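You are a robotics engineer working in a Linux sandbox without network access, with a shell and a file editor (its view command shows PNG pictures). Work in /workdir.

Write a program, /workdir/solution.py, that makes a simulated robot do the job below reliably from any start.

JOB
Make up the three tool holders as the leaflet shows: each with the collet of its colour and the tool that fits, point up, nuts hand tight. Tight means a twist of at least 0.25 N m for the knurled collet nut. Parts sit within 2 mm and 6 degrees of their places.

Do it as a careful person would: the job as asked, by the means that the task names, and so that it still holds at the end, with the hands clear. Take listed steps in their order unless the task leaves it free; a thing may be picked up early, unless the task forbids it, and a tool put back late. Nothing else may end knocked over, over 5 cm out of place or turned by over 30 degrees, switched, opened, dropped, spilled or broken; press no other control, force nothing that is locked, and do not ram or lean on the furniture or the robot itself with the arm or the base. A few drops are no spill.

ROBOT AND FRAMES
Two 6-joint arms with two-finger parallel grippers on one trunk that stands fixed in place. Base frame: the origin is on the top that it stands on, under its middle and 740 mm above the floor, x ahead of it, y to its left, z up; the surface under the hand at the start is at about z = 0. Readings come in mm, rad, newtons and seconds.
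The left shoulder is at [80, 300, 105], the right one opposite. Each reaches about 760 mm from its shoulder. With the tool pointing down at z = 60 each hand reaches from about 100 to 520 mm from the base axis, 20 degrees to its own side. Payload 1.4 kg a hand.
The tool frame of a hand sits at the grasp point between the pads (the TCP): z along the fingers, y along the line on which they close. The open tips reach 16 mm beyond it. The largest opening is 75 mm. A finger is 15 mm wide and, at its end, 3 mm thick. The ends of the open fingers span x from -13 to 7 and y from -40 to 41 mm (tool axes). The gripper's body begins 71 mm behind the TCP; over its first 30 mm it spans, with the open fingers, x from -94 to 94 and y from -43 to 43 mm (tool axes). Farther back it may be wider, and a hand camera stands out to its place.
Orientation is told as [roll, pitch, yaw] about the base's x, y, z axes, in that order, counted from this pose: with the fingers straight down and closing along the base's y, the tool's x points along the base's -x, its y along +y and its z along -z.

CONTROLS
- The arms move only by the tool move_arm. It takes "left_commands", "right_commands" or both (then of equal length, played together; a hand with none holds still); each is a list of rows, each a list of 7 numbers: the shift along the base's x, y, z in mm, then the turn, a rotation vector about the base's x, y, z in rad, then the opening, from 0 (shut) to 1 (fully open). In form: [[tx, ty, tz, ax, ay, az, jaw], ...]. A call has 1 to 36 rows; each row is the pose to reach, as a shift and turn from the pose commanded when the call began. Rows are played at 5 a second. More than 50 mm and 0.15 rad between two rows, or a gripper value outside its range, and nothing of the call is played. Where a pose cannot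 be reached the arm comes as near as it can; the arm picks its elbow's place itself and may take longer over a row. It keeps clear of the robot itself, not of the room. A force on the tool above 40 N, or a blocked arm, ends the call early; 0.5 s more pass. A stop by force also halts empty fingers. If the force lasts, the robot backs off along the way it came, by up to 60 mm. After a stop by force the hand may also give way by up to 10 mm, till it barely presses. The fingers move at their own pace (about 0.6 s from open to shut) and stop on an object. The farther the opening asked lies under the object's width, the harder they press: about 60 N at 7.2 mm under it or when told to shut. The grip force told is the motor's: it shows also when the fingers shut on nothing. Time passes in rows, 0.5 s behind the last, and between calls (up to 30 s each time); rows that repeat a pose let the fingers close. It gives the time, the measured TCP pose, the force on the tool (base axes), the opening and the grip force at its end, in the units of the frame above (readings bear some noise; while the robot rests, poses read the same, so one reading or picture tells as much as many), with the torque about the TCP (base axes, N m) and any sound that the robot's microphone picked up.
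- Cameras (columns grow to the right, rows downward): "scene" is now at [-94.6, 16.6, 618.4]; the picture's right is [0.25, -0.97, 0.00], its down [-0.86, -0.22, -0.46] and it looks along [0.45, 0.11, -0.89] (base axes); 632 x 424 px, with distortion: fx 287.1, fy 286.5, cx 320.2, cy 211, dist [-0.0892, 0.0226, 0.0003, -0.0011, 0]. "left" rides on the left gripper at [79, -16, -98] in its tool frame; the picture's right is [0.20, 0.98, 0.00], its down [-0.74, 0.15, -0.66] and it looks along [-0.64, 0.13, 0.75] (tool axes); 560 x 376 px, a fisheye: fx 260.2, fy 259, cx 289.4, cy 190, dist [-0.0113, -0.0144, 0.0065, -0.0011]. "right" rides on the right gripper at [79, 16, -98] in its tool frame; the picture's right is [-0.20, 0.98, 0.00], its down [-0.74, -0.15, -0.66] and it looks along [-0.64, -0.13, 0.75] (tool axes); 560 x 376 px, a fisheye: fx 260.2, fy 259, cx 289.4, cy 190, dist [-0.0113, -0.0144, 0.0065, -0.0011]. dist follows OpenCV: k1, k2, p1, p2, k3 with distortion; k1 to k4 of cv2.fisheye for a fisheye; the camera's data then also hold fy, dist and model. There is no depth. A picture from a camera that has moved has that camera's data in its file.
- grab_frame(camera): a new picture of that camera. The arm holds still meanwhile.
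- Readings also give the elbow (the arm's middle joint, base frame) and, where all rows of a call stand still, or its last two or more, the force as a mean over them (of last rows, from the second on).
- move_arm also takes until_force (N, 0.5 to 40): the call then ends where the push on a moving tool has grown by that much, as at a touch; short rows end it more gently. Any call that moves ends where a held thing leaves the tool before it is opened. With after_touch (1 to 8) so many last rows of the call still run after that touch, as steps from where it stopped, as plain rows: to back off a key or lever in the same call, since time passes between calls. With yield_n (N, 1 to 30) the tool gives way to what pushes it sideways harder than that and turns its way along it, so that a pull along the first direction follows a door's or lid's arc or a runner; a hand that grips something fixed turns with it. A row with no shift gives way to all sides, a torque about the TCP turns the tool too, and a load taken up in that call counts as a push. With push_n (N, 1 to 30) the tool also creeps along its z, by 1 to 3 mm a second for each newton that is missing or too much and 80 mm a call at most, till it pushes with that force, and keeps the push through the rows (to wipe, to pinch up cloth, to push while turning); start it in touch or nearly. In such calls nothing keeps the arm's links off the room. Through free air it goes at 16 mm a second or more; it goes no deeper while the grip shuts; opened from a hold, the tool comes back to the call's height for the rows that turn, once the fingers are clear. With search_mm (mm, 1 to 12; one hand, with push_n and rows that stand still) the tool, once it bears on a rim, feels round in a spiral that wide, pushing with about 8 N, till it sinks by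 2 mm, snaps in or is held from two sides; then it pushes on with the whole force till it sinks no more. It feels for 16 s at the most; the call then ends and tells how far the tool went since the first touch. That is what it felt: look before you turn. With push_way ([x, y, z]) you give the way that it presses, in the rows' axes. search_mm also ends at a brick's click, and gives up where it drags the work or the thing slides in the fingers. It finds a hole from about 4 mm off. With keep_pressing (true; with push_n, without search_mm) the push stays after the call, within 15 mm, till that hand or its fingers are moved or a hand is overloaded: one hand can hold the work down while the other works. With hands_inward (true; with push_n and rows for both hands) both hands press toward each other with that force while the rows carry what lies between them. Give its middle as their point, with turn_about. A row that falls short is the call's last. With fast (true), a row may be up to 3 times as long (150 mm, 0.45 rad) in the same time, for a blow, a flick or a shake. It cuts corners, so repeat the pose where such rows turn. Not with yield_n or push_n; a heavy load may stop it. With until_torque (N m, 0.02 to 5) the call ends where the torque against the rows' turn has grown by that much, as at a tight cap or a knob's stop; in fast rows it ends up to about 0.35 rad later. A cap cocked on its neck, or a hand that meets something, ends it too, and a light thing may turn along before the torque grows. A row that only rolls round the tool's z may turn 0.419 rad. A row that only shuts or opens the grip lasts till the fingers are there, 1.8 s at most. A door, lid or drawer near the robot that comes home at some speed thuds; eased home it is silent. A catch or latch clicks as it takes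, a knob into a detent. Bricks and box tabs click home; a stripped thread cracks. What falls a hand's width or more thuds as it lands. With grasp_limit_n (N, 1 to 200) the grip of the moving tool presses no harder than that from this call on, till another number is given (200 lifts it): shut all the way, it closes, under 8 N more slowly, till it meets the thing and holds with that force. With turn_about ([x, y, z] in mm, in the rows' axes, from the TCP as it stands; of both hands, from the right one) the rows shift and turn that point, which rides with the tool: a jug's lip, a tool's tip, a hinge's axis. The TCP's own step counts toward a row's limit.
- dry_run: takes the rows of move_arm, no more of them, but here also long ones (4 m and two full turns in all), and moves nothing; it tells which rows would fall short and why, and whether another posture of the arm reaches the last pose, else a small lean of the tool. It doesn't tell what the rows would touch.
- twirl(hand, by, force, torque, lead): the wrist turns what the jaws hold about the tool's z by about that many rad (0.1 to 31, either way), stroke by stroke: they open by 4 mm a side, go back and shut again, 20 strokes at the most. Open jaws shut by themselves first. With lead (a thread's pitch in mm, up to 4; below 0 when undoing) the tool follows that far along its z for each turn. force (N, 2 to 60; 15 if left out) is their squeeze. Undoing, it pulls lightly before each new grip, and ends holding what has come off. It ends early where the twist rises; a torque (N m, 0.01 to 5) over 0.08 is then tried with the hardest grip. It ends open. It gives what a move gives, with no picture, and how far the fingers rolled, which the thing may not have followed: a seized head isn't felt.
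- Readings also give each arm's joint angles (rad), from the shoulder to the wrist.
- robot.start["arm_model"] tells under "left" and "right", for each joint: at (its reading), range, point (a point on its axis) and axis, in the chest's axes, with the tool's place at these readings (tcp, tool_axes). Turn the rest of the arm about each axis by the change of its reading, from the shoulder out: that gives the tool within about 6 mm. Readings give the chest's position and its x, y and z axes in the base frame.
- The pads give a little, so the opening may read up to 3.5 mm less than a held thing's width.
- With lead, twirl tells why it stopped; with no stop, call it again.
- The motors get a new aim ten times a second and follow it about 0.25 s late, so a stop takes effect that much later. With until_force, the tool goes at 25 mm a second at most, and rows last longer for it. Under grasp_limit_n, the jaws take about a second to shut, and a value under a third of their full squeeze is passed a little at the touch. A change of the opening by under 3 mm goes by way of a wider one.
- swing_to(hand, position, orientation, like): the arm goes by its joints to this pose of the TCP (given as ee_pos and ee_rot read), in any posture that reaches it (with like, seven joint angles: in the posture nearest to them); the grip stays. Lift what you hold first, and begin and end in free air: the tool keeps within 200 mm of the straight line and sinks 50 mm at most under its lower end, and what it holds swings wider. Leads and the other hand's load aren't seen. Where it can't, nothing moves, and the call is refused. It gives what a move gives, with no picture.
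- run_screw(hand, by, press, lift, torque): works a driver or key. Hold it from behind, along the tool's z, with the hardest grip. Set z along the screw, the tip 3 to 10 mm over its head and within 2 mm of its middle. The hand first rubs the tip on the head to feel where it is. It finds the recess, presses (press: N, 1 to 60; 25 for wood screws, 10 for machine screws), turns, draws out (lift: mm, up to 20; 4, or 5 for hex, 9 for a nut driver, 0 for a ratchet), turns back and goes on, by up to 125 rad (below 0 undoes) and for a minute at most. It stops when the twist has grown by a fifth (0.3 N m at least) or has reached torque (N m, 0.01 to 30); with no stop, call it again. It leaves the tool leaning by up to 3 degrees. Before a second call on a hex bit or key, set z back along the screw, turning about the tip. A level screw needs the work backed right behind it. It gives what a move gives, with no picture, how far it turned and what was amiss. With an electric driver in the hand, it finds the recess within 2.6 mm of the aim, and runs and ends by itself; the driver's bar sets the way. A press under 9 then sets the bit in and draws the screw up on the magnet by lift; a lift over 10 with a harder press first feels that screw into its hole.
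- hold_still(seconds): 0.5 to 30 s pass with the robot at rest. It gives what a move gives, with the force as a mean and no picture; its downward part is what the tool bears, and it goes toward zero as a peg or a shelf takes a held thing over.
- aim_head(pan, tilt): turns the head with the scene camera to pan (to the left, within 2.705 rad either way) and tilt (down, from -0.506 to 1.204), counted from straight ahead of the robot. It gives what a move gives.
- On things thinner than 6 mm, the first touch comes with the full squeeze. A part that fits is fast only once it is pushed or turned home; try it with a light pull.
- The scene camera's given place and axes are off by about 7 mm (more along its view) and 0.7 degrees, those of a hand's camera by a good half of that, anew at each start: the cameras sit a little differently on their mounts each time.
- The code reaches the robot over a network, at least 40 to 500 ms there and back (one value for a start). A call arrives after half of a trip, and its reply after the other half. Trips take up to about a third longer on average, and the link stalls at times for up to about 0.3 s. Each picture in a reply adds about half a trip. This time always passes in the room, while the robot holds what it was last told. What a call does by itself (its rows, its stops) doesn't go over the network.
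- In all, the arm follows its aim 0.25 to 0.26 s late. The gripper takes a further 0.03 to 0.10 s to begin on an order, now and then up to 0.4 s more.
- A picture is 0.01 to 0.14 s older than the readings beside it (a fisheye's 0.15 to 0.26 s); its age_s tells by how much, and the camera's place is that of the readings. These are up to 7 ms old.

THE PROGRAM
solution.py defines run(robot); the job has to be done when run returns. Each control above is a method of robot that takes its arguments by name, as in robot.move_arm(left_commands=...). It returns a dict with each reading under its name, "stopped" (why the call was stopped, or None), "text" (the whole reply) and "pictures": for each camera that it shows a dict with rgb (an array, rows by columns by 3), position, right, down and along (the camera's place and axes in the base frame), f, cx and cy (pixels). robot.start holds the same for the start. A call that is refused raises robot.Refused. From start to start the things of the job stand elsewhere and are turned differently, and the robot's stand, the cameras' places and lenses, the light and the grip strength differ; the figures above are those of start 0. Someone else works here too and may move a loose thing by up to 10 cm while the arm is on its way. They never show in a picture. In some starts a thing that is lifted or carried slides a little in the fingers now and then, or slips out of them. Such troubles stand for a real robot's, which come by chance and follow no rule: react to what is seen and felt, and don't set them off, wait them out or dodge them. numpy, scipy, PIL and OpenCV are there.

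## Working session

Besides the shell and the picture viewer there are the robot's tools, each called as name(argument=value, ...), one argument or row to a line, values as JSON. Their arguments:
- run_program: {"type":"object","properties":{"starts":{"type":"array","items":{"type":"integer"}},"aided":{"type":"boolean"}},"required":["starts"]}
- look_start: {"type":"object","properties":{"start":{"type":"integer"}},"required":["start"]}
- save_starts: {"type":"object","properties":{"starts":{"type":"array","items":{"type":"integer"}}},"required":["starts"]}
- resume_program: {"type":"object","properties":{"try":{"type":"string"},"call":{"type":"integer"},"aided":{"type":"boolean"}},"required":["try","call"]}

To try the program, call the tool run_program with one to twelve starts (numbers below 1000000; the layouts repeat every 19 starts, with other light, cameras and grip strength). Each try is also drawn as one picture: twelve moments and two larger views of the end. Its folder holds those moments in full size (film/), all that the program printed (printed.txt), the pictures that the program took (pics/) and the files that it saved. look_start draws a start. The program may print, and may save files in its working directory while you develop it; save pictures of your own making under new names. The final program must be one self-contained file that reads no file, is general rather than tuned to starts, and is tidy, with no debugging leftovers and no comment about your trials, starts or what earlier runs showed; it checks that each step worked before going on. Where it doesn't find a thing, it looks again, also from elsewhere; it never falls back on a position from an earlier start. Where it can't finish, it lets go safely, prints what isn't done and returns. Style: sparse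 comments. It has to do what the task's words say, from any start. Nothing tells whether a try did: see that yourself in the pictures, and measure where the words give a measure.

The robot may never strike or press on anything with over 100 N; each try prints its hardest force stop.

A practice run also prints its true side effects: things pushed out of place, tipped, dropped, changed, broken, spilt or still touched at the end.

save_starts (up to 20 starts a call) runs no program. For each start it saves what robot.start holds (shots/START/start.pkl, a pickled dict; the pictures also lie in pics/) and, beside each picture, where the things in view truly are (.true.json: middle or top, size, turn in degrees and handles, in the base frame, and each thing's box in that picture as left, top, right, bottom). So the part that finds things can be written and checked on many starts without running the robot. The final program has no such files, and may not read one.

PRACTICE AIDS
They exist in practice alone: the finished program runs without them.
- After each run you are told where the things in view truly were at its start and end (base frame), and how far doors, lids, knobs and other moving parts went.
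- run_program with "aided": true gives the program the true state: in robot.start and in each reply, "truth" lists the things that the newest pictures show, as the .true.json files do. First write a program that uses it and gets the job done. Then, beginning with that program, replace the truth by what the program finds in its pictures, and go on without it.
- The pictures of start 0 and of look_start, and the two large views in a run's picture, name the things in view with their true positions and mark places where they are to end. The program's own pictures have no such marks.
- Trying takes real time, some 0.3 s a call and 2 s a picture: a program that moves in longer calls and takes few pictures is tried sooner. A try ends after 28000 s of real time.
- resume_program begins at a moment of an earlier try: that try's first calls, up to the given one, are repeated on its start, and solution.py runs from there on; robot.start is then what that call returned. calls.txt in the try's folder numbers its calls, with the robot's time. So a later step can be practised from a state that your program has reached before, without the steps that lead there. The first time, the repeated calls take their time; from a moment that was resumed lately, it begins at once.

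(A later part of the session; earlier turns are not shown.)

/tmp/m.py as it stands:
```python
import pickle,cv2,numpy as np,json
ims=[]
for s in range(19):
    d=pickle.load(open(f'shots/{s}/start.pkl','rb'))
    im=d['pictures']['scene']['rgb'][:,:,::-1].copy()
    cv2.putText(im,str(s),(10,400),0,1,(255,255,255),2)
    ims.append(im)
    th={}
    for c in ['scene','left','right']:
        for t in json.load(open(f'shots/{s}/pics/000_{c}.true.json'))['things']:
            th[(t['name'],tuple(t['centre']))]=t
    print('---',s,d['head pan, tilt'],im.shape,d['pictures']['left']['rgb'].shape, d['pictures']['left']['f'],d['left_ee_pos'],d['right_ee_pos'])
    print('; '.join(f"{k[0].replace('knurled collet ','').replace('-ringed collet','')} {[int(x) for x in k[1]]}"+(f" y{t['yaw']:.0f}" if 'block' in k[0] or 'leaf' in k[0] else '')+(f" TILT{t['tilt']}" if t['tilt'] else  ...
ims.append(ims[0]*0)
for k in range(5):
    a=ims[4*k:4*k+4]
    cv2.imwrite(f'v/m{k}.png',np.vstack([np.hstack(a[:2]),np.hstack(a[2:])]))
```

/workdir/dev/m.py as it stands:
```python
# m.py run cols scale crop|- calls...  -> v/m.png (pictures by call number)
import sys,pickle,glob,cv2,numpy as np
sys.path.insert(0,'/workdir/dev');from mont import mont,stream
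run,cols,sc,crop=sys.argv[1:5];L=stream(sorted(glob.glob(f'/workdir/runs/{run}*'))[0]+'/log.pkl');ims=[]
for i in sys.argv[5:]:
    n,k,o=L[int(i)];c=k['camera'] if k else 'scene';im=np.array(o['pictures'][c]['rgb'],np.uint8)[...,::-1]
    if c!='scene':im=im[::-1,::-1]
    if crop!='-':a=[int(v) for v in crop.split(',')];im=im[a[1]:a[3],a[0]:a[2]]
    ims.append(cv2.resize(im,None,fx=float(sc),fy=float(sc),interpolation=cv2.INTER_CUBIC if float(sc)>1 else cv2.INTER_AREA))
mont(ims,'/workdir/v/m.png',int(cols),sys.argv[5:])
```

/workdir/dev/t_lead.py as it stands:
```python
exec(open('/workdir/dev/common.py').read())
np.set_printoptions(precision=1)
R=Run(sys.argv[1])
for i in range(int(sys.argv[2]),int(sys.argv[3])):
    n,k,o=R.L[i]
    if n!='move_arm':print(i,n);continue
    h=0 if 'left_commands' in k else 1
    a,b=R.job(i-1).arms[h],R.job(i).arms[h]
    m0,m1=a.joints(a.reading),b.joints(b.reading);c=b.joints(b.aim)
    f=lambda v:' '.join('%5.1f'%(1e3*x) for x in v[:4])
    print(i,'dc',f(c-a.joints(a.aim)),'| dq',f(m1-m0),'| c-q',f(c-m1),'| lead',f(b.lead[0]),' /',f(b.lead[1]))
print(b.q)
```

run_program(
  starts=[211,213,214,216,200,201,203,204,207,224,236,237],
)

```text
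start 211: the program ran to its end; ended at 1010 s after 577 calls; force stops 0; side effects: none; picture: runs/028_start211/film.png
truly, at the start (base frame, mm): red-ringed collet middle [384.0, 25.0, 17.0], turned 69.0 degrees; thin end mill middle [248.0, -485.0, 37.0], turned -125.0 degrees; yellow-ringed collet middle [193.0, -57.0, 17.0], turned 92.0 degrees; spotting drill middle [313.0, -393.0, 41.0], turned -125.0 degrees; blue-ringed collet middle [348.0, -179.0, 17.0], turned 15.0 degrees; thick end mill middle [281.0, -439.0, 46.0], turned -125.0 degrees; knurled collet nut middle [104.0, 107.0, 11.0], turned 95.0 degrees; knurled collet nut middle [111.0, -65.0, 11.0], turned -130.0 degrees; knurled collet nut middle [19.0, -452.0, 11.0], turned -58.0 degrees; leaflet middle [493.0, -267.0, 133.0], turned -90.0 degrees; tool block middle [281.0, -439.0, 13.0], turned -125.0 degrees; collet block middle [235.0, 140.0, 9.0], turned -90.0 degrees; magnifying glass middle [620.0, 310.0, 9.0], turned -70.0 degrees; calculator middle [620.0, -630.0, 10.0], turned -102.0 degrees
truly, at the end (base frame, mm): red-ringed collet middle [260.0, -50.0, 94.0], turned 44.0 degrees; thin end mill middle [259.0, -50.0, 110.0], turned -41.0 degrees; yellow-ringed collet middle [260.0, -150.0, 94.0], turned 31.0 degrees; spotting drill middle [260.0, -150.0, 114.0], turned -53.0 degrees; blue-ringed collet middle [260.0, -250.0, 94.0], turned 36.0 degrees; thick end mill middle [259.0, -250.0, 119.0], turned -77.0 degrees; knurled collet nut middle [260.0, -50.0, 100.0], turned 26.0 degrees; knurled collet nut middle [260.0, -150.0, 100.0], turned -173.0 degrees; knurled collet nut middle [260.0, -250.0, 100.0], turned 63.0 degrees; tool block middle [281.0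, -439.0, 13.0], turned -125.0 degrees

start 213: the program ran to its end; ended at 1043 s after 608 calls; force stops 0; side effects: none; picture: runs/028_start213/film.png
truly, at the start (base frame, mm): red-ringed collet middle [96.0, 77.0, 17.0], turned 76.0 degrees; thin end mill middle [262.0, -448.0, 37.0], turned -125.0 degrees; yellow-ringed collet middle [428.0, 222.0, 17.0], turned 41.0 degrees; spotting drill middle [326.0, -356.0, 41.0], turned -125.0 degrees; blue-ringed collet middle [157.0, 79.0, 17.0], turned 6.0 degrees; thick end mill middle [294.0, -402.0, 46.0], turned -125.0 degrees; knurled collet nut middle [374.0, 54.0, 11.0], turned 179.0 degrees; knurled collet nut middle [320.0, 328.0, 11.0], turned 161.0 degrees; knurled collet nut middle [426.0, -166.0, 11.0], turned -111.0 degrees; tool block middle [294.0, -402.0, 13.0], turned -125.0 degrees; collet block middle [285.0, 190.0, 9.0], turned -90.0 degrees; magnifying glass middle [670.0, 360.0, 9.0], turned -70.0 degrees; leaflet middle [642.0, -107.0, 133.0], turned -105.0 degrees; calculator middle [670.0, -580.0, 10.0], turned -102.0 degrees
truly, at the end (base frame, mm): red-ringed collet middle [310.0, 0.0, 94.0], turned 115.0 degrees; thin end mill middle [309.0, 0.0, 110.0], turned -54.0 degrees; yellow-ringed collet middle [310.0, -100.0, 94.0], turned -4.0 degrees; spotting drill middle [310.0, -100.0, 114.0], turned -64.0 degrees; blue-ringed collet middle [310.0, -200.0, 94.0], turned -58.0 degrees; thick end mill middle [310.0, -200.0, 119.0], turned -77.0 degrees; knurled collet nut middle [310.0, -100.0, 100.0], turned -178.0 degrees; knurled collet nut middle [310.0, 0.0, 100.0], turned 90.0 degrees; knurled collet nut middle [310.0, -200.0, 100.0], turned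 -165.0 degrees; tool block middle [294.0, -402.0, 13.0], turned -125.0 degrees

start 214: the program ran to its end; ended at 1176 s after 662 calls; force stops 0; side effects: none; picture: runs/028_start214/film.png
truly, at the start (base frame, mm): red-ringed collet middle [434.0, -99.0, 17.0], turned 179.0 degrees; thin end mill middle [327.0, -430.0, 37.0], turned -64.0 degrees; yellow-ringed collet middle [97.0, 130.0, 17.0], turned -161.0 degrees; spotting drill middle [278.0, -329.0, 41.0], turned -64.0 degrees; blue-ringed collet middle [337.0, 305.0, 17.0], turned 10.0 degrees; thick end mill middle [303.0, -380.0, 46.0], turned -64.0 degrees; knurled collet nut middle [437.0, 271.0, 11.0], turned -74.0 degrees; knurled collet nut middle [184.0, -60.0, 11.0], turned 169.0 degrees; knurled collet nut middle [511.0, -363.0, 11.0], turned 106.0 degrees; tool block middle [303.0, -380.0, 13.0], turned -64.0 degrees; collet block middle [285.0, 190.0, 9.0], turned -90.0 degrees; magnifying glass middle [670.0, 360.0, 9.0], turned -70.0 degrees; leaflet middle [591.0, -6.0, 133.0], turned -98.0 degrees; calculator middle [670.0, -580.0, 10.0], turned -102.0 degrees
truly, at the end (base frame, mm): red-ringed collet middle [310.0, 0.0, 94.0], turned 168.0 degrees; thin end mill middle [310.0, 0.0, 110.0], turned 56.0 degrees; yellow-ringed collet middle [310.0, -100.0, 94.0], turned 151.0 degrees; spotting drill middle [310.0, -100.0, 114.0], turned -16.0 degrees; blue-ringed collet middle [310.0, -200.0, 94.0], turned 135.0 degrees; thick end mill middle [310.0, -200.0, 119.0], turned -15.0 degrees; knurled collet nut middle [310.0, 0.0, 100.0], turned -144.0 degrees; knurled collet nut middle [310.0, -100.0, 100.0], turned 121.0 degrees; knurled collet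 nut middle [310.0, -200.0, 100.0], turned 123.0 degrees; tool block middle [302.0, -380.0, 13.0], turned -64.0 degrees

start 216: the program ran to its end; ended at 1263 s after 638 calls; force stops 0; side effects: none; picture: runs/028_start216/film.png
truly, at the start (base frame, mm): red-ringed collet middle [356.0, -169.0, 17.0], turned -76.0 degrees; thin end mill middle [124.0, -500.0, 37.0], turned -115.0 degrees; yellow-ringed collet middle [361.0, -81.0, 17.0], turned -119.0 degrees; blue-ringed collet middle [111.0, 48.0, 17.0], turned 50.0 degrees; thick end mill middle [148.0, -449.0, 46.0], turned -115.0 degrees; knurled collet nut middle [75.0, 157.0, 11.0], turned 131.0 degrees; knurled collet nut middle [129.0, -30.0, 11.0], turned -125.0 degrees; knurled collet nut middle [153.0, -181.0, 11.0], turned -113.0 degrees; collet block middle [235.0, 140.0, 9.0], turned -90.0 degrees; magnifying glass middle [620.0, 310.0, 9.0], turned -70.0 degrees; leaflet middle [545.0, -63.0, 133.0], turned -104.0 degrees; tool block middle [148.0, -449.0, 13.0], turned -115.0 degrees; calculator middle [620.0, -630.0, 10.0], turned -102.0 degrees
truly, at the end (base frame, mm): red-ringed collet middle [260.0, -50.0, 94.0], turned -113.0 degrees; thin end mill middle [259.0, -50.0, 110.0], turned 30.0 degrees; yellow-ringed collet middle [260.0, -150.0, 94.0], turned -165.0 degrees; spotting drill middle [260.0, -150.0, 114.0], turned -7.0 degrees; blue-ringed collet middle [260.0, -250.0, 94.0], turned -6.0 degrees; thick end mill middle [260.0, -251.0, 119.0], turned -5.0 degrees; knurled collet nut middle [260.0, -50.0, 100.0], turned 63.0 degrees; knurled collet nut middle [260.0, -150.0, 100.0], turned 172.0 degrees; knurled collet nut middle [260.0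, -250.0, 100.0], turned -120.0 degrees; tool block middle [148.0, -448.0, 13.0], turned -115.0 degrees

start 200: the program ran to its end; ended at 1128 s after 603 calls; force stops 0; side effects: none; picture: runs/028_start200/film.png
truly, at the start (base frame, mm): red-ringed collet middle [462.0, 38.0, 17.0], turned 27.0 degrees; thin end mill middle [168.0, -437.0, 37.0], turned -98.0 degrees; yellow-ringed collet middle [515.0, 291.0, 17.0], turned 77.0 degrees; spotting drill middle [184.0, -326.0, 41.0], turned -98.0 degrees; blue-ringed collet middle [104.0, 19.0, 17.0], turned 102.0 degrees; knurled collet nut middle [476.0, 123.0, 11.0], turned -50.0 degrees; knurled collet nut middle [557.0, 106.0, 11.0], turned -115.0 degrees; knurled collet nut middle [306.0, -376.0, 11.0], turned 135.0 degrees; leaflet middle [541.0, -212.0, 133.0], turned -86.0 degrees; collet block middle [285.0, 190.0, 9.0], turned -90.0 degrees; tool block middle [176.0, -381.0, 13.0], turned -98.0 degrees; magnifying glass middle [670.0, 360.0, 9.0], turned -70.0 degrees; calculator middle [670.0, -580.0, 10.0], turned -102.0 degrees
truly, at the end (base frame, mm): red-ringed collet middle [310.0, 0.0, 94.0], turned 15.0 degrees; thin end mill middle [310.0, 0.0, 110.0], turned -50.0 degrees; yellow-ringed collet middle [310.0, -100.0, 94.0], turned 15.0 degrees; spotting drill middle [310.0, -100.0, 114.0], turned -14.0 degrees; blue-ringed collet middle [310.0, -200.0, 94.0], turned 41.0 degrees; thick end mill middle [310.0, -200.0, 119.0], turned -2.0 degrees; knurled collet nut middle [310.0, 0.0, 100.0], turned -90.0 degrees; knurled collet nut middle [310.0, -100.0, 100.0], turned -172.0 degrees; knurled collet nut middle [310.0, -200.0, 100.0], turned 149.0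 degrees; tool block middle [176.0, -381.0, 13.0], turned -98.0 degrees

start 201: the program ran to its end; ended at 955 s after 519 calls; force stops 0; side effects: none; picture: runs/028_start201/film.png
truly, at the start (base frame, mm): red-ringed collet middle [411.0, -169.0, 17.0], turned 171.0 degrees; yellow-ringed collet middle [217.0, 76.0, 17.0], turned 168.0 degrees; spotting drill middle [223.0, -302.0, 41.0], turned -112.0 degrees; blue-ringed collet middle [390.0, 297.0, 17.0], turned 31.0 degrees; thick end mill middle [202.0, -354.0, 46.0], turned -112.0 degrees; knurled collet nut middle [207.0, -31.0, 11.0], turned 80.0 degrees; knurled collet nut middle [403.0, -51.0, 11.0], turned -80.0 degrees; knurled collet nut middle [165.0, -104.0, 11.0], turned 158.0 degrees; collet block middle [285.0, 190.0, 9.0], turned -90.0 degrees; tool block middle [202.0, -354.0, 13.0], turned -112.0 degrees; magnifying glass middle [670.0, 360.0, 9.0], turned -70.0 degrees; leaflet middle [657.0, -118.0, 133.0], turned -97.0 degrees; calculator middle [670.0, -580.0, 10.0], turned -102.0 degrees
truly, at the end (base frame, mm): red-ringed collet middle [310.0, 0.0, 94.0], turned 172.0 degrees; thin end mill middle [310.0, 0.0, 110.0], turned -52.0 degrees; yellow-ringed collet middle [310.0, -100.0, 94.0], turned 149.0 degrees; spotting drill middle [310.0, -99.0, 114.0], turned -29.0 degrees; blue-ringed collet middle [310.0, -200.0, 94.0], turned -18.0 degrees; thick end mill middle [310.0, -200.0, 119.0], turned -29.0 degrees; knurled collet nut middle [310.0, 0.0, 100.0], turned 68.0 degrees; knurled collet nut middle [310.0, -100.0, 100.0], turned -123.0 degrees; knurled collet nut middle [310.0, -200.0, 100.0], turned 91.0 degrees; tool block middle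 [202.0, -354.0, 13.0], turned -112.0 degrees

start 203: the program ran to its end; ended at 1260 s after 650 calls; force stops 0; side effects: none; picture: runs/028_start203/film.png
truly, at the start (base frame, mm): red-ringed collet middle [387.0, -148.0, 17.0], turned -98.0 degrees; thin end mill middle [189.0, -529.0, 37.0], turned -91.0 degrees; yellow-ringed collet middle [113.0, -82.0, 17.0], turned -24.0 degrees; blue-ringed collet middle [342.0, -71.0, 17.0], turned 111.0 degrees; thick end mill middle [190.0, -473.0, 46.0], turned -91.0 degrees; knurled collet nut middle [468.0, 129.0, 11.0], turned -39.0 degrees; knurled collet nut middle [278.0, 294.0, 11.0], turned -43.0 degrees; knurled collet nut middle [158.0, -211.0, 11.0], turned 154.0 degrees; leaflet middle [592.0, -150.0, 133.0], turned -89.0 degrees; collet block middle [235.0, 140.0, 9.0], turned -90.0 degrees; magnifying glass middle [620.0, 310.0, 9.0], turned -70.0 degrees; tool block middle [190.0, -473.0, 13.0], turned -91.0 degrees; calculator middle [620.0, -630.0, 10.0], turned -102.0 degrees
truly, at the end (base frame, mm): red-ringed collet middle [260.0, -50.0, 94.0], turned -97.0 degrees; thin end mill middle [260.0, -50.0, 110.0], turned 29.0 degrees; yellow-ringed collet middle [260.0, -150.0, 94.0], turned -60.0 degrees; spotting drill middle [260.0, -150.0, 114.0], turned 20.0 degrees; blue-ringed collet middle [259.0, -250.0, 94.0], turned 176.0 degrees; thick end mill middle [259.0, -250.0, 119.0], turned -7.0 degrees; knurled collet nut middle [260.0, -150.0, 100.0], turned -108.0 degrees; knurled collet nut middle [260.0, -50.0, 100.0], turned -123.0 degrees; knurled collet nut middle [260.0, -250.0, 100.0], turned 9.0 degrees; tool block middle [190.0, -472.0, 13.0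], turned -91.0 degrees

start 204: the program ran to its end; ended at 1118 s after 581 calls; force stops 0; side effects: none; picture: runs/028_start204/film.png
truly, at the start (base frame, mm): red-ringed collet middle [371.0, 163.0, 17.0], turned 30.0 degrees; thin end mill middle [375.0, -537.0, 37.0], turned -53.0 degrees; yellow-ringed collet middle [130.0, 33.0, 17.0], turned -121.0 degrees; spotting drill middle [308.0, -447.0, 41.0], turned -53.0 degrees; blue-ringed collet middle [462.0, -70.0, 17.0], turned 73.0 degrees; thick end mill middle [341.0, -492.0, 46.0], turned -53.0 degrees; knurled collet nut middle [424.0, -145.0, 11.0], turned -31.0 degrees; knurled collet nut middle [394.0, 74.0, 11.0], turned -128.0 degrees; knurled collet nut middle [154.0, -190.0, 11.0], turned 149.0 degrees; tool block middle [341.0, -492.0, 13.0], turned -53.0 degrees; collet block middle [285.0, 140.0, 9.0], turned -90.0 degrees; magnifying glass middle [670.0, 310.0, 9.0], turned -70.0 degrees; leaflet middle [625.0, -64.0, 133.0], turned -95.0 degrees
truly, at the end (base frame, mm): red-ringed collet middle [310.0, -50.0, 94.0], turned -5.0 degrees; thin end mill middle [310.0, -49.0, 110.0], turned 43.0 degrees; yellow-ringed collet middle [310.0, -150.0, 94.0], turned -172.0 degrees; spotting drill middle [310.0, -150.0, 114.0], turned 8.0 degrees; thick end mill middle [310.0, -250.0, 119.0], turned -4.0 degrees; knurled collet nut middle [310.0, -150.0, 100.0], turned 29.0 degrees; knurled collet nut middle [310.0, -50.0, 100.0], turned -172.0 degrees; knurled collet nut middle [310.0, -250.0, 100.0], turned 161.0 degrees; tool block middle [341.0, -492.0, 13.0], turned -53.0 degrees

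start 207: the program ran to its end; ended at 1113 s after 628 calls; force stops 0; side effects: none; picture: runs/028_start207/film.png
truly, at the start (base frame, mm): red-ringed collet middle [249.0, -29.0, 17.0], turned -161.0 degrees; thin end mill middle [198.0, -334.0, 37.0], turned -80.0 degrees; yellow-ringed collet middle [552.0, 73.0, 17.0], turned -121.0 degrees; spotting drill middle [178.0, -224.0, 41.0], turned -80.0 degrees; blue-ringed collet middle [419.0, -99.0, 17.0], turned -171.0 degrees; thick end mill middle [188.0, -279.0, 46.0], turned -80.0 degrees; knurled collet nut middle [266.0, 359.0, 11.0], turned 97.0 degrees; knurled collet nut middle [396.0, 129.0, 11.0], turned 130.0 degrees; knurled collet nut middle [389.0, -334.0, 11.0], turned -164.0 degrees; collet block middle [285.0, 190.0, 9.0], turned -90.0 degrees; leaflet middle [614.0, -210.0, 133.0], turned -100.0 degrees; tool block middle [188.0, -279.0, 13.0], turned -80.0 degrees; magnifying glass middle [670.0, 360.0, 9.0], turned -70.0 degrees; calculator middle [670.0, -580.0, 10.0], turned -102.0 degrees
truly, at the end (base frame, mm): red-ringed collet middle [309.0, 0.0, 94.0], turned -124.0 degrees; thin end mill middle [309.0, 0.0, 110.0], turned 29.0 degrees; yellow-ringed collet middle [310.0, -100.0, 94.0], turned -156.0 degrees; spotting drill middle [309.0, -100.0, 114.0], turned -44.0 degrees; blue-ringed collet middle [310.0, -200.0, 94.0], turned 141.0 degrees; thick end mill middle [310.0, -200.0, 119.0], turned -19.0 degrees; knurled collet nut middle [310.0, 0.0, 100.0], turned -7.0 degrees; knurled collet nut middle [310.0, -100.0, 100.0], turned 75.0 degrees; knurled collet nut middle [310.0, -200.0, 100.0], turned -159.0 degrees; tool block middle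 [188.0, -279.0, 13.0], turned -80.0 degrees

start 224: the program ran to its end; ended at 1111 s after 629 calls; force stops 0; side effects: none; picture: runs/028_start224/film.png
truly, at the start (base frame, mm): red-ringed collet middle [393.0, -179.0, 17.0], turned -168.0 degrees; thin end mill middle [207.0, -383.0, 37.0], turned -64.0 degrees; yellow-ringed collet middle [375.0, 207.0, 17.0], turned 29.0 degrees; spotting drill middle [158.0, -282.0, 41.0], turned -64.0 degrees; blue-ringed collet middle [460.0, 270.0, 17.0], turned -16.0 degrees; thick end mill middle [182.0, -332.0, 46.0], turned -64.0 degrees; knurled collet nut middle [406.0, -90.0, 11.0], turned 48.0 degrees; knurled collet nut middle [218.0, -94.0, 11.0], turned 149.0 degrees; knurled collet nut middle [401.0, -435.0, 11.0], turned -43.0 degrees; collet block middle [285.0, 190.0, 9.0], turned -90.0 degrees; tool block middle [182.0, -332.0, 13.0], turned -64.0 degrees; leaflet middle [623.0, -149.0, 133.0], turned -78.0 degrees; magnifying glass middle [670.0, 360.0, 9.0], turned -70.0 degrees; calculator middle [670.0, -580.0, 10.0], turned -102.0 degrees
truly, at the end (base frame, mm): red-ringed collet middle [310.0, 0.0, 94.0], turned 179.0 degrees; thin end mill middle [310.0, -1.0, 110.0], turned -39.0 degrees; yellow-ringed collet middle [310.0, -100.0, 94.0], turned -20.0 degrees; spotting drill middle [311.0, -100.0, 114.0], turned -16.0 degrees; blue-ringed collet middle [310.0, -200.0, 94.0], turned -54.0 degrees; thick end mill middle [310.0, -200.0, 119.0], turned 19.0 degrees; knurled collet nut middle [310.0, 0.0, 100.0], turned 74.0 degrees; knurled collet nut middle [310.0, -100.0, 100.0], turned 143.0 degrees; knurled collet nut middle [310.0, -200.0, 100.0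], turned -38.0 degrees; tool block middle [182.0, -332.0, 13.0], turned -64.0 degrees

start 236: the program ran to its end; ended at 1132 s after 709 calls; force stops 0; side effects: none; picture: runs/028_start236/film.png
truly, at the start (base frame, mm): red-ringed collet middle [394.0, 102.0, 17.0], turned -128.0 degrees; yellow-ringed collet middle [182.0, -132.0, 17.0], turned 129.0 degrees; spotting drill middle [164.0, -319.0, 41.0], turned -78.0 degrees; blue-ringed collet middle [379.0, 204.0, 17.0], turned -121.0 degrees; knurled collet nut middle [386.0, 330.0, 11.0], turned 38.0 degrees; knurled collet nut middle [162.0, 141.0, 11.0], turned 52.0 degrees; knurled collet nut middle [444.0, -359.0, 11.0], turned 10.0 degrees; collet block middle [285.0, 190.0, 9.0], turned -90.0 degrees; tool block middle [175.0, -374.0, 13.0], turned -78.0 degrees; magnifying glass middle [670.0, 360.0, 9.0], turned -70.0 degrees; leaflet middle [633.0, -38.0, 133.0], turned -93.0 degrees; calculator middle [670.0, -580.0, 10.0], turned -102.0 degrees
truly, at the end (base frame, mm): red-ringed collet middle [310.0, 0.0, 94.0], turned -145.0 degrees; thin end mill middle [310.0, 0.0, 110.0], turned 54.0 degrees; yellow-ringed collet middle [310.0, -100.0, 94.0], turned 126.0 degrees; spotting drill middle [310.0, -100.0, 114.0], turned -18.0 degrees; blue-ringed collet middle [310.0, -200.0, 94.0], turned -169.0 degrees; thick end mill middle [310.0, -200.0, 119.0], turned 11.0 degrees; knurled collet nut middle [310.0, 0.0, 100.0], turned -33.0 degrees; knurled collet nut middle [310.0, -100.0, 100.0], turned -8.0 degrees; knurled collet nut middle [310.0, -200.0, 100.0], turned 25.0 degrees; tool block middle [175.0, -373.0, 13.0], turned -78.0 degrees

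start 237: the program ran to its end; ended at 1050 s after 545 calls; force stops 0; side effects: none; picture: runs/028_start237/film.png
truly, at the start (base frame, mm): red-ringed collet middle [154.0, 238.0, 17.0], turned -108.0 degrees; yellow-ringed collet middle [317.0, 185.0, 17.0], turned 157.0 degrees; spotting drill middle [160.0, -285.0, 41.0], turned -72.0 degrees; blue-ringed collet middle [120.0, -106.0, 17.0], turned 175.0 degrees; knurled collet nut middle [397.0, 154.0, 11.0], turned 88.0 degrees; knurled collet nut middle [339.0, 76.0, 11.0], turned 180.0 degrees; knurled collet nut middle [394.0, -207.0, 11.0], turned 156.0 degrees; collet block middle [235.0, 190.0, 9.0], turned -90.0 degrees; leaflet middle [553.0, -119.0, 133.0], turned -86.0 degrees; tool block middle [177.0, -338.0, 13.0], turned -72.0 degrees; magnifying glass middle [620.0, 360.0, 9.0], turned -70.0 degrees; calculator middle [620.0, -580.0, 10.0], turned -102.0 degrees
truly, at the end (base frame, mm): red-ringed collet middle [260.0, 0.0, 94.0], turned -70.0 degrees; thin end mill middle [260.0, 0.0, 110.0], turned 72.0 degrees; yellow-ringed collet middle [260.0, -100.0, 94.0], turned 116.0 degrees; spotting drill middle [260.0, -100.0, 114.0], turned -23.0 degrees; blue-ringed collet middle [260.0, -200.0, 94.0], turned 135.0 degrees; thick end mill middle [260.0, -200.0, 119.0], turned 12.0 degrees; knurled collet nut middle [260.0, 0.0, 100.0], turned 29.0 degrees; knurled collet nut middle [260.0, -100.0, 100.0], turned -144.0 degrees; knurled collet nut middle [260.0, -200.0, 100.0], turned 144.0 degrees; tool block middle [177.0, -338.0, 13.0], turned -72.0 degrees
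```

```bash
cd /workdir && cat > dev/s <<'EOF'
#!/bin/bash
for d in /workdir/runs/$1_*; do echo "== $(basename $d) $(cat $d/printed.txt | head -2) hovers $(grep -c hover $d/log.txt) touches $(grep -c touch $d/log.txt) $(grep TIGHT $d/log.txt | cut -d' ' -f3- | tr '\n' ';')"; grep -E "TROUBLE|SLID|  >|REFUSED|Error" $d/log.txt | grep -v 'torque grew' | cut -c1-130; done; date
EOF
chmod +x dev/s; dev/s 028
```

```text
== 028_start200  hovers 10 touches 1 25.47 0.61;25.74 0.65;25.68 0.86;
[37]   > stopped in row 9 (left hand): the held thing left the tool; the commanded pose is now the measured one
[37] TROUBLE collet red it slipped out of the fingers
[88] regard 0.51 [-0.44 -0.32 -2.5 ] SLID 
== 028_start201  hovers 9 touches 0 25.53 0.87;25.51 0.66;25.60 0.65;
== 028_start203  hovers 18 touches 0 25.83 0.63;26.05 0.62;25.66 0.66;
== 028_start204  hovers 11 touches 2 25.57 0.66;25.71 0.87;25.18 0.85;
== 028_start207  hovers 9 touches 0 25.62 0.65;25.57 0.64;25.53 0.60;
[256] TROUBLE nut red it stands elsewhere
== 028_start211  hovers 9 touches 0 25.52 0.71;25.59 0.68;25.67 0.87;
[95] TROUBLE collet blue it stands elsewhere
== 028_start213  hovers 11 touches 2 25.92 0.99;25.67 0.68;25.49 0.64;
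[97]   > stopped in row 9 (right hand): the held thing left the tool; the commanded pose is now the measured one
[97] TROUBLE collet blue it slipped out of the fingers
== 028_start214  hovers 11 touches 0 25.59 0.77;25.75 0.84;25.52 0.75;
[100] TROUBLE collet blue it slipped out of the fingers
[102]   > stopped in row 1 (left hand): the held thing left the tool; the commanded pose is now the measured one
[102] TROUBLE collet blue stopped in row 1 (left hand): the held thing left the tool; the commanded pose is now the measured one
== 028_start216  hovers 12 touches 3 25.52 0.69;25.89 0.96;25.54 0.65;
[64]   > stopped in row 7 (right hand): the held thing left the tool; the commanded pose is now the measured one
[64] TROUBLE collet yellow it slipped out of the fingers
== 028_start224  hovers 14 touches 0 25.67 0.71;25.42 0.65;25.50 0.77;
[530] TROUBLE nut blue it stands elsewhere
== 028_start236  hovers 21 touches 12 25.56 0.63;25.97 0.92;25.53 0.64;
[240] touch [  0.49   0.15 -23.19] SLID
[358] TROUBLE nut red it stands elsewhere
== 028_start237  hovers 9 touches 0 25.81 0.94;25.22 0.83;25.29 0.75;
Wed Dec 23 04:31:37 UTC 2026
```

```bash
cd /workdir && dev/p 028_start236 100 357 'look|glance|measure|ring' | grep -v -E 'sank.* (1[2-3]|[7-9])[0-9]\.[0-9 ]*\] \[' | cut -c1-100 | awk '!/regard/ || ++n%3==0'; dev/p 028_start214 92 106 'look|glance' | cut -c1-120
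```

```text
[112] regard 0.62 [-0.03 -0.02 -0.06]  
[112] hover (0, 0, 0) [ -0.52  -0.12 103.32] [-0.5  1.2 -1.3]
[121] check collet blue 0.67 0.94 [-0.03 -0.04  0.23] 
[122] PLAN tool red 0.23 right 0.35 -1.47 [ 187.37 -428.62    3.9 ] None
[146] regard 0.91 [-0.03 -0.03 -0.03]  
[154] hover (0, 0, 0) [  0.07  -0.01 140.09] [-1.2 -2.1 -1.7]
[157]   sank [  0.18  -0.23 116.21] [ 0.3  0.8 -0.1]
[158]   sank [  0.25   0.48 107.43] [ 0.7 -0.1 -0.3]
[159]   sank [  0.16   0.31 100.67] [1.5 1.4 0.9]
[166] check tool red 0.53 0.42 [-0.16  0.2  -0.11] 
[167] PLAN tool yellow 2.20 left 1.00 -2.09 [ 164.17 -321.68    4.36] None
[189] regard 0.91 [ 0.02 -0.06  0.04]  
[196] hover (0, 0, 0) [ -0.08   0.19 138.81] [-0.3 -0.8 -0.9]
[199]   sank [ -0.87   0.35 117.55] [-0.1  0.7  0.2]
[200]   sank [ -1.04   0.79 111.26] [-0.9 -0.6  0.5]
[201]   sank [  0.14  -0.76 105.53] [0.6 0.7 0.7]
[208] check tool yellow 0.78 0.57 [-0.17 -0.12 -0.01] 
[209] PLAN tool blue 0.22 right 0.35 -1.26 [ 174.71 -372.63    4.12] None
[226] regard 0.44 [-0.11 -0.69 -0.04]  
[238] hover (0, 0, 0) [ -0.08   0.46 139.35] [ 2.3 -0.7  0.1]
[240] touch [  0.49   0.15 -23.19] SLID
[248] regard 0.38 [0.03 0.37 0.  ]  
[253] hover (0, 0, 0) [ -0.6   -0.19 113.47] [-0.3 -0.9 -2.5]
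[254]   sank [ -0.96  -0.   110.26] [0.5 0.5 3.9]
[255]   sank [ -0.66  -0.06 110.22] [-1.2 -0.7  8. ]
[255] touch [-0.07 -0.02  0.09] 
[260] hover (0.4, 0, 0) [  0.46  -0.45 114.04] [1.  0.3 1.5]
[261]   sank [ -2.02  -0.91 110.44] [1.8 1.2 6.3]
[262]   sank [ -1.36  -1.18 109.98] [-1.5 -0.9  9.1]
[262] touch [-0.15 -0.04  0.21] 
[266] regard 0.37 [-0.05 -0.17 -0.02]  
[266] hover (-0.4, 0, 0) [ -0.85  -0.19 114.91] [-1.  -0.9 -2.8]
[267]   sank [ -1.92  -1.2  110.49] [ 1.2 -0.3  3.9]
[268]   sank [ -1.48  -0.97 110.62] [-1.1  0.6  8. ]
[268] touch [ 0.16  0.04 -0.23] 
[271] hover (1.2, 0, 0) [  1.02  -0.09 113.64] [-2.7 -1.3 -2.7]
[272]   sank [ -1.54  -0.5  110.35] [2.5 0.  3.6]
[273]   sank [  0.64  -0.61 109.86] [-1.  -0.7 10.6]
[273] touch [-0.15 -0.04  0.21] 
[281] regard 0.39 [ 0.01  0.15 -0.01]  
[289] hover (-1.2, 0, 0) [ -1.75  -1.69 113.73] [-0.3 -0.2 -0.2]
[290]   sank [ -0.49  -0.16 110.24] [2.1 0.5 4.7]
[291]   sank [  0.65   0.15 110.  ] [-1.4 -1.7  5.7]
[291] touch [-0.31 -0.08  0.42] 
[297] hover (0, 0.8, 0) [ -0.72   0.28 114.16] [ 0.4  0.4 -0.3]
[298]   sank [ -0.2   -0.04 110.9 ] [ 1.2 -0.1  4.9]
[298] touch [ 0.18  0.05 -0.25] 
[302] regard 0.39 [ 0.01  0.03 -0.  ]  
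[302] hover (0, -0.8, 0) [ -0.07  -0.73 114.03] [ 0.7 -0.5  0. ]
[303]   sank [ -1.42  -0.03 110.69] [1.6 0.2 4.6]
[304]   sank [ -1.16  -0.21 110.48] [-0.9 -0.1  8.4]
[304] touch [ 0.11  0.03 -0.15] 
[309] hover (2.4, 0, 0) [  1.82   1.13 113.83] [2.3 2.2 1.8]
[310]   sank [ -1.58  -1.1  110.26] [-0.7  0.7  2.1]
[311]   sank [ -0.02   0.07 110.02] [-1.1 -0.5  9. ]
[311] touch [-0.13 -0.04  0.18] 
[314] hover (-2.4, 0, 0) [ -2.5   -1.53 114.64] [-1.8  0.2 -2.7]
[315]   sank [ -0.95  -0.32 111.02] [ 1.1 -0.2  4.5]
[316]   sank [  0.17   0.23 110.3 ] [-2.2 -1.8  9.8]
[316] touch [ 0.07  0.02 -0.09] 
[320] regard 0.39 [-0.02 -0.12 -0.  ]  
[320] hover (3.8, 0, 0) [  3.57   1.15 113.9 ] [-0.9 -0.7 -1.8]
[321]   sank [ -0.33  -0.17 110.33] [1.  1.1 5.3]
[322]   sank [  0.61   0.31 110.38] [-0.6 -0.9  8.9]
[322] touch [ 0.07  0.02 -0.1 ] 
[328] hover (-3.8, 0, 0) [ -3.7   -1.54 114.08] [-0.7 -0.5 -0.1]
[329]   sank [ -2.01  -0.15 110.84] [ 2.  -0.8  5.8]
[329] touch [ 0.18  0.05 -0.26] 
[342] regard 0.43 [-0.08 -0.04 -0.05]  
[346] hover (5.2, 0, 0) [  3.93   2.14 113.08] [-0.2  0.8 -1.3]
[347]   sank [  1.35   0.55 106.57] [2.3 1.1 1.8]
[354] check tool blue 0.50 0.27 [-0.04  0.08  0.16] 
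[355] PLAN nut 0.08 left 0.35 0.00 [386.95 330.46   0.34] None
[95] measure collet blue 0.64 [-0.37 -0.63  0.17] 
[99] measure collet blue 0.64 [-0.32 -0.07 -0.05] 
[100] TROUBLE collet blue it slipped out of the fingers
[102]   > stopped in row 1 (left hand): the held thing left the tool; the commanded pose is now the measured one
[102] TROUBLE collet blue stopped in row 1 (left hand): the held thing left the tool; the commanded pose is now the meas
[105] PLAN collet blue 3.05 left 1.57 -1.47 [318.45 292.75   9.37] [146.12  84.04   9.49]
```

```bash
cd /workdir && for s in 203 224; do dev/p 028_start$s 0 999 'look|glance|measure|ring|regard|stroke |twist|torque' | sed -n '/PLAN nut/,$p' | cut -c1-100; done
```

```text
[221] PLAN nut 0.08 left 0.35 0.00 [290.83 292.35   0.22] None
[244] hover (0, 0, 0) [ -0.15   0.61 101.55] [ 0.7 -1.1 -1.7]
[245]   sank [ 0.65 -0.23 98.4 ] [ 1.  -1.4 -0.2]
[246]   sank [ 0.07  0.47 94.49] [0.1 0.2 2.5]
[250] check nut 0.68 0.80 [0.12 0.02 0.09] 
[250] strokes right 0.00 2.45 -0.35
[331] TIGHT 25.83 0.63
[331] The nut on the red is tightened to 0.63 N m.
[335] check nut 0.69 0.70 [ 0.06  0.22 -0.37] 
[336] PLAN nut 0.51 left 0.65 -0.42 [480.36 124.74   0.23] None
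[358] hover (0, 0, 0) [  0.37  -0.56 102.45] [ 0.6  0.6 -1.8]
[359]   sank [  0.67  -1.72 100.37] [ 0.4 -1.6  0.2]
[360]   sank [ 1.74 -1.06 99.64] [-1.7  0.5  4. ]
[365] hover (0, 0, 0) [ -0.23   0.54 102.67] [ 0.6 -2.6 -1. ]
[366]   sank [  1.06  -1.02 100.79] [ 0.3 -1.9  0.3]
[367]   sank [ 1.23 -1.52 99.97] [ 0.6 -0.3  5.9]
[375] hover (0.4, 0, 0) [ -0.63  -0.41 102.07] [-1.2  2.8 -2.6]
[376]   sank [  0.46  -1.64 101.02] [ 0.3 -3.2  1.4]
[377]   sank [  0.35  -1.36 100.01] [-0.9  2.2  3.2]
[388] hover (-0.4, 0, 0) [ -0.94   0.46 103.07] [-1.6  3.3 -2.4]
[389]   sank [ -0.06  -0.24 100.28] [-0.3  1.   3.8]
[390]   sank [-0.53 -0.56 99.78] [-0.5  1.3  5.7]
[401] hover (1.2, 0, 0) [  1.31  -0.92 100.38] [-2.4  5.2 -1. ]
[402]   sank [ -0.03  -0.13 101.23] [ 2.5 -3.2  1.7]
[403]   sank [  0.21  -0.1  100.03] [-0.5  1.9  6.4]
[410] hover (-1.2, 0, 0) [  0.06   0.93 102.65] [ 1.2 -2.5  0.7]
[411]   sank [-0.2   0.46 98.93] [ 0.9 -2.8  1.3]
[412]   sank [-0.27  0.59 97.53] [-1.5  0.7  6.4]
[419] hover (0, 0.8, 0) [ -0.19   0.43 102.05] [ 1.2 -2.6 -0.5]
[420]   sank [-0.03 -2.03 99.84] [-0.8  2.7  2.2]
[421]   sank [ 0.88 -1.5  99.25] [-1.   0.9  4.3]
[428] hover (0, -0.8, 0) [ -0.71  -0.62 101.9 ] [-1.4  3.7 -2.6]
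[429]   sank [  0.47  -2.04 100.77] [ 1.  -0.2  2.6]
[430]   sank [  1.56  -1.55 100.07] [-0.8 -0.5  8.2]
[461] hover (2.4, 0, 0) [  1.94  -4.3  107.36] [-1.7  0.4 10.9]
[462]   sank [  1.56  -2.81 107.33] [-1.5  3.2 12.4]
[473] hover (-2.4, 0, 0) [-1.72  2.5  97.58] [ 0.5 -2.4 -3.4]
[474]   sank [-0.25  0.22 96.54] [ 2.4 -8.3  0.6]
[475]   sank [-0.29  0.13 93.24] [-1.1 -0.6  8.6]
[479] check nut 0.67 0.87 [ 0.21  0.11 -0.07] 
[479] strokes right 0.00 2.45 -0.35
[554] TIGHT 26.05 0.62
[554] The nut on the yellow is tightened to 0.62 N m.
[558] check nut 0.70 0.79 [ 0.1   0.16 -0.29] 
[559] PLAN nut 1.51 right 0.35 2.30 [ 165.35 -212.84    0.72] None
[579] hover (0, 0, 0) [ -0.18  -0.13 102.31] [1.3 0.  0.9]
[580]   sank [-0.84 -0.24 95.74] [-0.3  1.6 -2.3]
[581]   sank [-0.57 -0.18 95.53] [1.5 3.1 5.9]
[585] check nut 0.64 0.90 [ 0.1  -0.05 -0.33] 
[585] strokes right 0.00 1.40 -1.40
[645] TIGHT 25.66 0.66
[645] The nut on the blue is tightened to 0.66 N m.
[649] check nut 0.61 0.70 [ 0.14 -0.02 -0.82] 
[650] wall 2052.37 rss 199 cpu 87.66 {'aim_head': (1, 3), 'move_arm': (544, 1607), 'grab_frame': (10
[235] PLAN nut 1.22 left 0.65 -1.68 [400.11 -88.33   0.17] None
[257] hover (0, 0, 0) [  0.63  -0.58 101.28] [ 2.  -1.  -1.2]
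[258]   sank [  1.15  -1.48 100.75] [ 0.8 -1.1  0.9]
[259]   sank [  1.45  -1.82 100.38] [ 0.  -0.4  6. ]
[263] hover (0, 0, 0) [  0.11  -0.19 103.44] [-0.2  0.5 -0.6]
[264]   sank [  1.18  -1.34 100.41] [ 0.8 -0.4  2.8]
[265]   sank [  1.77  -1.9  100.44] [-0.8 -1.1  4.8]
[269] hover (0.4, 0, 0) [  0.62  -0.76 104.04] [-1.2  0.8 -0.2]
[270]   sank [-0.06  0.26 99.48] [-1.3  0.1  4.3]
[271]   sank [ 0.09 -0.12 99.45] [-3.3  1.8  5.3]
[283] hover (-0.4, 0, 0) [ -0.38  -0.37 102.6 ] [ 0.1  0.1 -1.7]
[284]   sank [ 0.07 -0.61 99.28] [-0.8 -1.   2.4]
[285]   sank [ 0.02 -0.78 99.17] [-1.9  1.2  7.1]
[295] hover (1.2, 0, 0) [  0.9   -1.26 102.66] [ 2.  -1.7 -0.4]
[296]   sank [ 0.52  0.42 99.7 ] [-0.3 -0.1  4.9]
[297]   sank [ 0.59  0.19 99.6 ] [-1.   0.   6.9]
[302] hover (-1.2, 0, 0) [ -0.15   1.21 103.82] [ 2.3 -1.6 -0.6]
[303]   sank [-0.47  0.4  96.27] [0.3 1.4 2. ]
[304]   sank [ 0.35  0.74 96.07] [-0.4 -0.5  7.4]
[308] check nut 0.79 0.84 [-0.01  0.09 -0.27] 
[308] strokes left 0.35 0.21 -2.09
[402] TIGHT 25.67 0.71
[402] The nut on the red is tightened to 0.71 N m.
[406] check nut 0.72 0.76 [ 0.08  0.07 -0.29] 
[407] PLAN nut 0.29 right 0.50 0.42 [210.95 -92.69   0.68] None
[435] hover (0, 0, 0) [ -0.08  -0.22 101.99] [0.3 0.5 0. ]
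[436]   sank [ 0.51 -0.18 98.77] [1.5 1.  0.2]
[437]   sank [-0.72  0.11 95.09] [-0.2 -0.7  5.2]
[441] check nut 0.69 0.90 [0.06 0.17 0.02] 
[441] strokes right 0.20 1.47 -0.63
[523] TIGHT 25.42 0.65
[523] The nut on the yellow is tightened to 0.65 N m.
[527] check nut 0.61 0.79 [ 0.1   0.19 -0.37] 
[528] PLAN nut 0.08 right 0.35 -0.42 [ 393.72 -435.4     0.31] None
[530] TROUBLE nut blue it stands elsewhere
[531] PLAN nut 0.08 right 0.35 -0.21 [ 453.43 -403.46    0.17] None
[551] hover (0, 0, 0) [  0.25   0.15 103.19] [-1.6 -0.6 -2.6]
[552]   sank [ 0.16 -0.29 97.36] [2.7 1.1 0.8]
[553]   sank [ 0.41  0.45 94.62] [1.  0.4 4.3]
[557] check nut 0.61 0.89 [ 0.16  0.05 -0.35] 
[557] strokes right 0.20 1.82 -0.98
[624] TIGHT 25.50 0.77
[624] The nut on the blue is tightened to 0.77 N m.
[628] check nut 0.61 0.73 [ 0.15  0.12 -0.43] 
[629] wall 1764.71 rss 199 cpu 78.83 {'aim_head': (1, 3), 'move_arm': (530, 1360), 'grab_frame': (98
```

```bash
cd /workdir && python3 dev/m.py 028_start236 4 2.6 240,170,360,320 226 238 253 309 314 320 328 346; python3 dev/t_lead.py 028_start236 307 331;  python3 dev/t_lead.py 028_start236 343 351; dev/p 028_start236 209 242 'look'| cut -c1-100; dev/p 028_start236 346 352 'look'| cut -c1-100
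```

```text
307 dc  -9.6   3.4  -2.1  -0.0 | dq  -3.1   7.2  -4.3   2.0 | c-q  -5.6  -0.7  -7.2  -1.9 | lead  -7.1  -9.8  -7.2  -4.9  /   2.4  -0.7   5.7   0.0
308 dc  -5.5 -13.0  14.9  -4.6 | dq  -4.4  -2.6   1.0  -0.3 | c-q  -6.6 -11.1   6.8  -6.2 | lead  -8.1 -11.1  -7.2  -6.2  /   2.4  -0.7   6.8   0.0
309 grab_frame
310 dc  -1.5 -11.6  46.4 -36.9 | dq  -2.3 -25.0  39.2 -25.9 | c-q  -5.8   2.4  14.0 -17.1 | lead  -8.1 -11.1  -7.2  -6.2  /   2.4  -0.7   6.8   0.0
311 dc  10.4   1.3  44.0 -34.9 | dq   2.7 -21.3  23.9 -24.4 | c-q   1.8  25.0  34.1 -27.7 | lead  -8.1 -11.1  -7.2  -6.2  /   2.4  -0.7   6.8   0.0
312 dc  -0.0 -19.8 -66.2  46.9 | dq  -0.6   0.3 -17.5  16.5 | c-q   2.5   4.9 -14.6   2.8 | lead  -8.1 -11.1  -7.2  -6.2  /   2.4  -0.7   6.8   0.0
313 dc -11.9  20.1 -19.4  29.3 | dq  -5.1  21.2 -23.4  29.7 | c-q  -4.3   3.7 -10.5   2.3 | lead  -5.8 -11.1 -10.5  -6.2  /   2.4   3.7   6.8   2.3
314 grab_frame
315 dc  11.2 -21.0  60.4 -42.1 | dq   5.0 -24.3  37.8 -26.9 | c-q   1.9   7.0  12.0 -12.9 | lead  -5.8 -11.1 -10.5  -6.2  /   2.4   3.7   6.8   2.3
316 dc   0.2   5.7  43.9 -34.8 | dq   2.2 -14.0  17.7 -17.6 | c-q  -0.1  26.7  38.2 -30.0 | lead  -5.8 -11.1 -10.5  -6.2  /   2.4   3.7   6.8   2.3
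317 dc   0.0 -17.2 -73.5  51.4 | dq   0.1  14.9 -25.4  25.7 | c-q  -0.3  -5.3  -9.9  -4.3 | lead  -5.8 -11.1 -10.5  -6.2  /   2.4   3.7   6.8   2.3
318 dc  -0.0  60.1 -54.4  25.5 | dq  -4.0  47.6 -49.8  17.3 | c-q   3.8   7.2 -14.4   3.9 | lead  -5.8 -11.1 -14.4  -6.2  /   2.4   7.2   6.8   3.9
319 dc   1.4   3.4  -4.0   1.6 | dq   3.9   8.6  -8.9   5.3 | c-q   1.2   2.0  -9.5   0.2 | lead  -5.8 -11.1  -9.5  -6.2  /   2.7   2.0   6.8   0.2
320 grab_frame
321 dc   2.3 -28.2  66.1 -44.7 | dq  -1.4 -23.7  38.3 -28.5 | c-q   4.9  -2.5  18.3 -16.0 | lead  -5.8 -11.1  -9.5  -6.2  /   2.7   2.0   6.8   0.2
322 dc   0.2  -9.2  44.0 -35.0 | dq   2.4 -30.7  32.1 -28.6 | c-q   2.7  19.0  30.2 -22.5 | lead  -5.8 -11.1  -9.5  -6.2  /   2.7   2.0   6.8   0.2
323 dc  -0.0 -11.3 -64.3  41.5 | dq  -0.5  10.2 -23.5  22.4 | c-q   3.3  -2.5 -10.5  -3.4 | lead  -5.8 -11.1  -9.5  -6.2  /   2.7   2.0   6.8   0.2
324 dc -11.2  17.0 -18.5  39.7 | dq  -3.2  15.2 -25.4  40.0 | c-q  -4.7  -0.7  -3.6  -3.7 | lead  -6.2 -11.1  -3.6  -6.2  /   2.7  -0.7   6.8  -3.7
325 dc   0.0 -13.1  16.3  -6.4 | dq  -1.6  -4.0   5.8  -5.2 | c-q  -3.1  -9.8   6.9  -4.9 | lead  -6.2  -9.8  -3.6  -4.9  /   2.7  -0.7   6.9  -3.7
326 dc   8.5  10.4   0.0   2.5 | dq   4.9  -0.7   3.1   4.2 | c-q   0.5   1.3   3.8  -6.6 | lead  -6.2  -9.8  -3.6  -4.9  /   2.0   1.3   6.9  -6.6
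327 dc  -8.9   2.0 -10.4  -1.2 | dq  -6.7   1.3  -2.1  -4.2 | c-q  -1.8   2.0  -4.4  -3.6 | lead  -3.3  -9.8  -4.4  -3.6  /   2.0   2.0   6.9  -6.6
328 grab_frame
329 dc   6.6 -21.7  56.8 -34.6 | dq   5.3 -20.7  33.0 -19.4 | c-q  -0.4   1.0  19.4 -18.9 | lead  -3.3  -9.8  -4.4  -3.6  /   2.0   2.0   6.9  -6.6
330 dc   0.0   6.5 -47.0  30.0 | dq  -0.9   4.2 -18.4  10.3 | c-q   0.5   3.3  -9.1   0.8 | lead  -3.3  -9.8  -4.4  -3.6  /   2.0   2.0   6.9  -6.6
[ 0.3 -0.1  1.4 -0.   0.1  0. ]
343 dc   5.3  15.6   6.2  -1.1 | dq  -0.0   7.3  12.2  -1.1 | c-q   1.6   0.1   2.8  -6.3 | lead  -5.3  -8.2  -1.0  -6.3  /   0.1   0.1   2.8  -2.8
344 dc   0.8 -12.6  -9.8  -0.0 | dq   1.1  -1.2  -0.3  -0.8 | c-q   1.2 -11.2  -6.8  -5.4 | lead  -5.3 -11.2  -6.8  -6.3  /   0.9   0.1   2.8  -2.8
345 dc   0.8  -3.1  -5.7   0.0 | dq   1.6  -3.1  -2.1  -1.9 | c-q   0.4 -11.2 -10.4  -3.5 | lead  -5.3 -11.2 -10.4  -6.3  /   1.7   0.1   2.8  -2.8
346 grab_frame
347 dc   0.0 -10.1  54.3 -36.6 | dq   0.5 -17.3  44.1 -40.8 | c-q  -0.1  -4.0  -0.2   0.6 | lead  -5.3 -11.2 -10.4  -6.3  /   1.7   0.1   2.8  -2.8
348 dc   0.0  -9.1  44.2 -35.1 | dq  -2.3  -8.2  39.8 -31.6 | c-q   2.3  -4.9   4.1  -2.9 | lead  -5.3 -11.2 -10.4  -6.3  /   1.7   0.1   2.8  -2.8
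349 dc   0.0  -7.7  42.8 -34.8 | dq   0.7  -8.2  41.2 -34.1 | c-q   1.6  -4.5   5.7  -3.6 | lead  -5.3 -11.2 -10.4  -6.3  /   1.7   0.1   2.8  -2.8
350 dc   0.0   0.0  41.4 -34.6 | dq   0.7  -1.0  33.0 -26.9 | c-q   0.9  -3.5  14.1 -11.3 | lead  -5.3 -11.2 -10.4  -6.3  /   1.7   0.1   2.8  -2.8
[ 0.3 -0.1  1.5 -0.1  0.1  0. ]
[209] glance 0.74 255 [-0.4 -0.2 -0.3] [-0. -0.  0.]
[209] PLAN tool blue 0.22 right 0.35 -1.26 [ 174.71 -372.63    4.12] None
[215] measure tool blue 0.48 [ 0.23  0.23 -0.  ] 
[224] measure tool blue 0.34 [-0.    0.03 -0.  ] 
[226] regard 0.44 [-0.11 -0.69 -0.04]  
[228] regard 0.33 [-0.04 -0.18 -0.02]  
[238] regard 0.37 [-0.03 -0.11 -0.02]  
[238] hover (0, 0, 0) [ -0.08   0.46 139.35] [ 2.3 -0.7  0.1]
[239]   sank [ -0.62  -0.57 133.61] [ 2.3 -0.1  2.9]
[240]   sank [ -1.25  -0.14 133.62] [ 1.  -0.6  6.9]
[240] touch [  0.49   0.15 -23.19] SLID
[346] regard 0.43 [-0.02  0.01 -0.02]  
[346] hover (5.2, 0, 0) [  3.93   2.14 113.08] [-0.2  0.8 -1.3]
[347]   sank [  1.35   0.55 106.57] [2.3 1.1 1.8]
[348]   sank [ 1.41  0.53 98.68] [2.4 0.7 1.9]
[349]   sank [ 1.66  0.57 90.4 ] [0.3 0.  0.8]
[350]   sank [ 1.47  0.46 82.25] [0.7 0.7 2. ]
```

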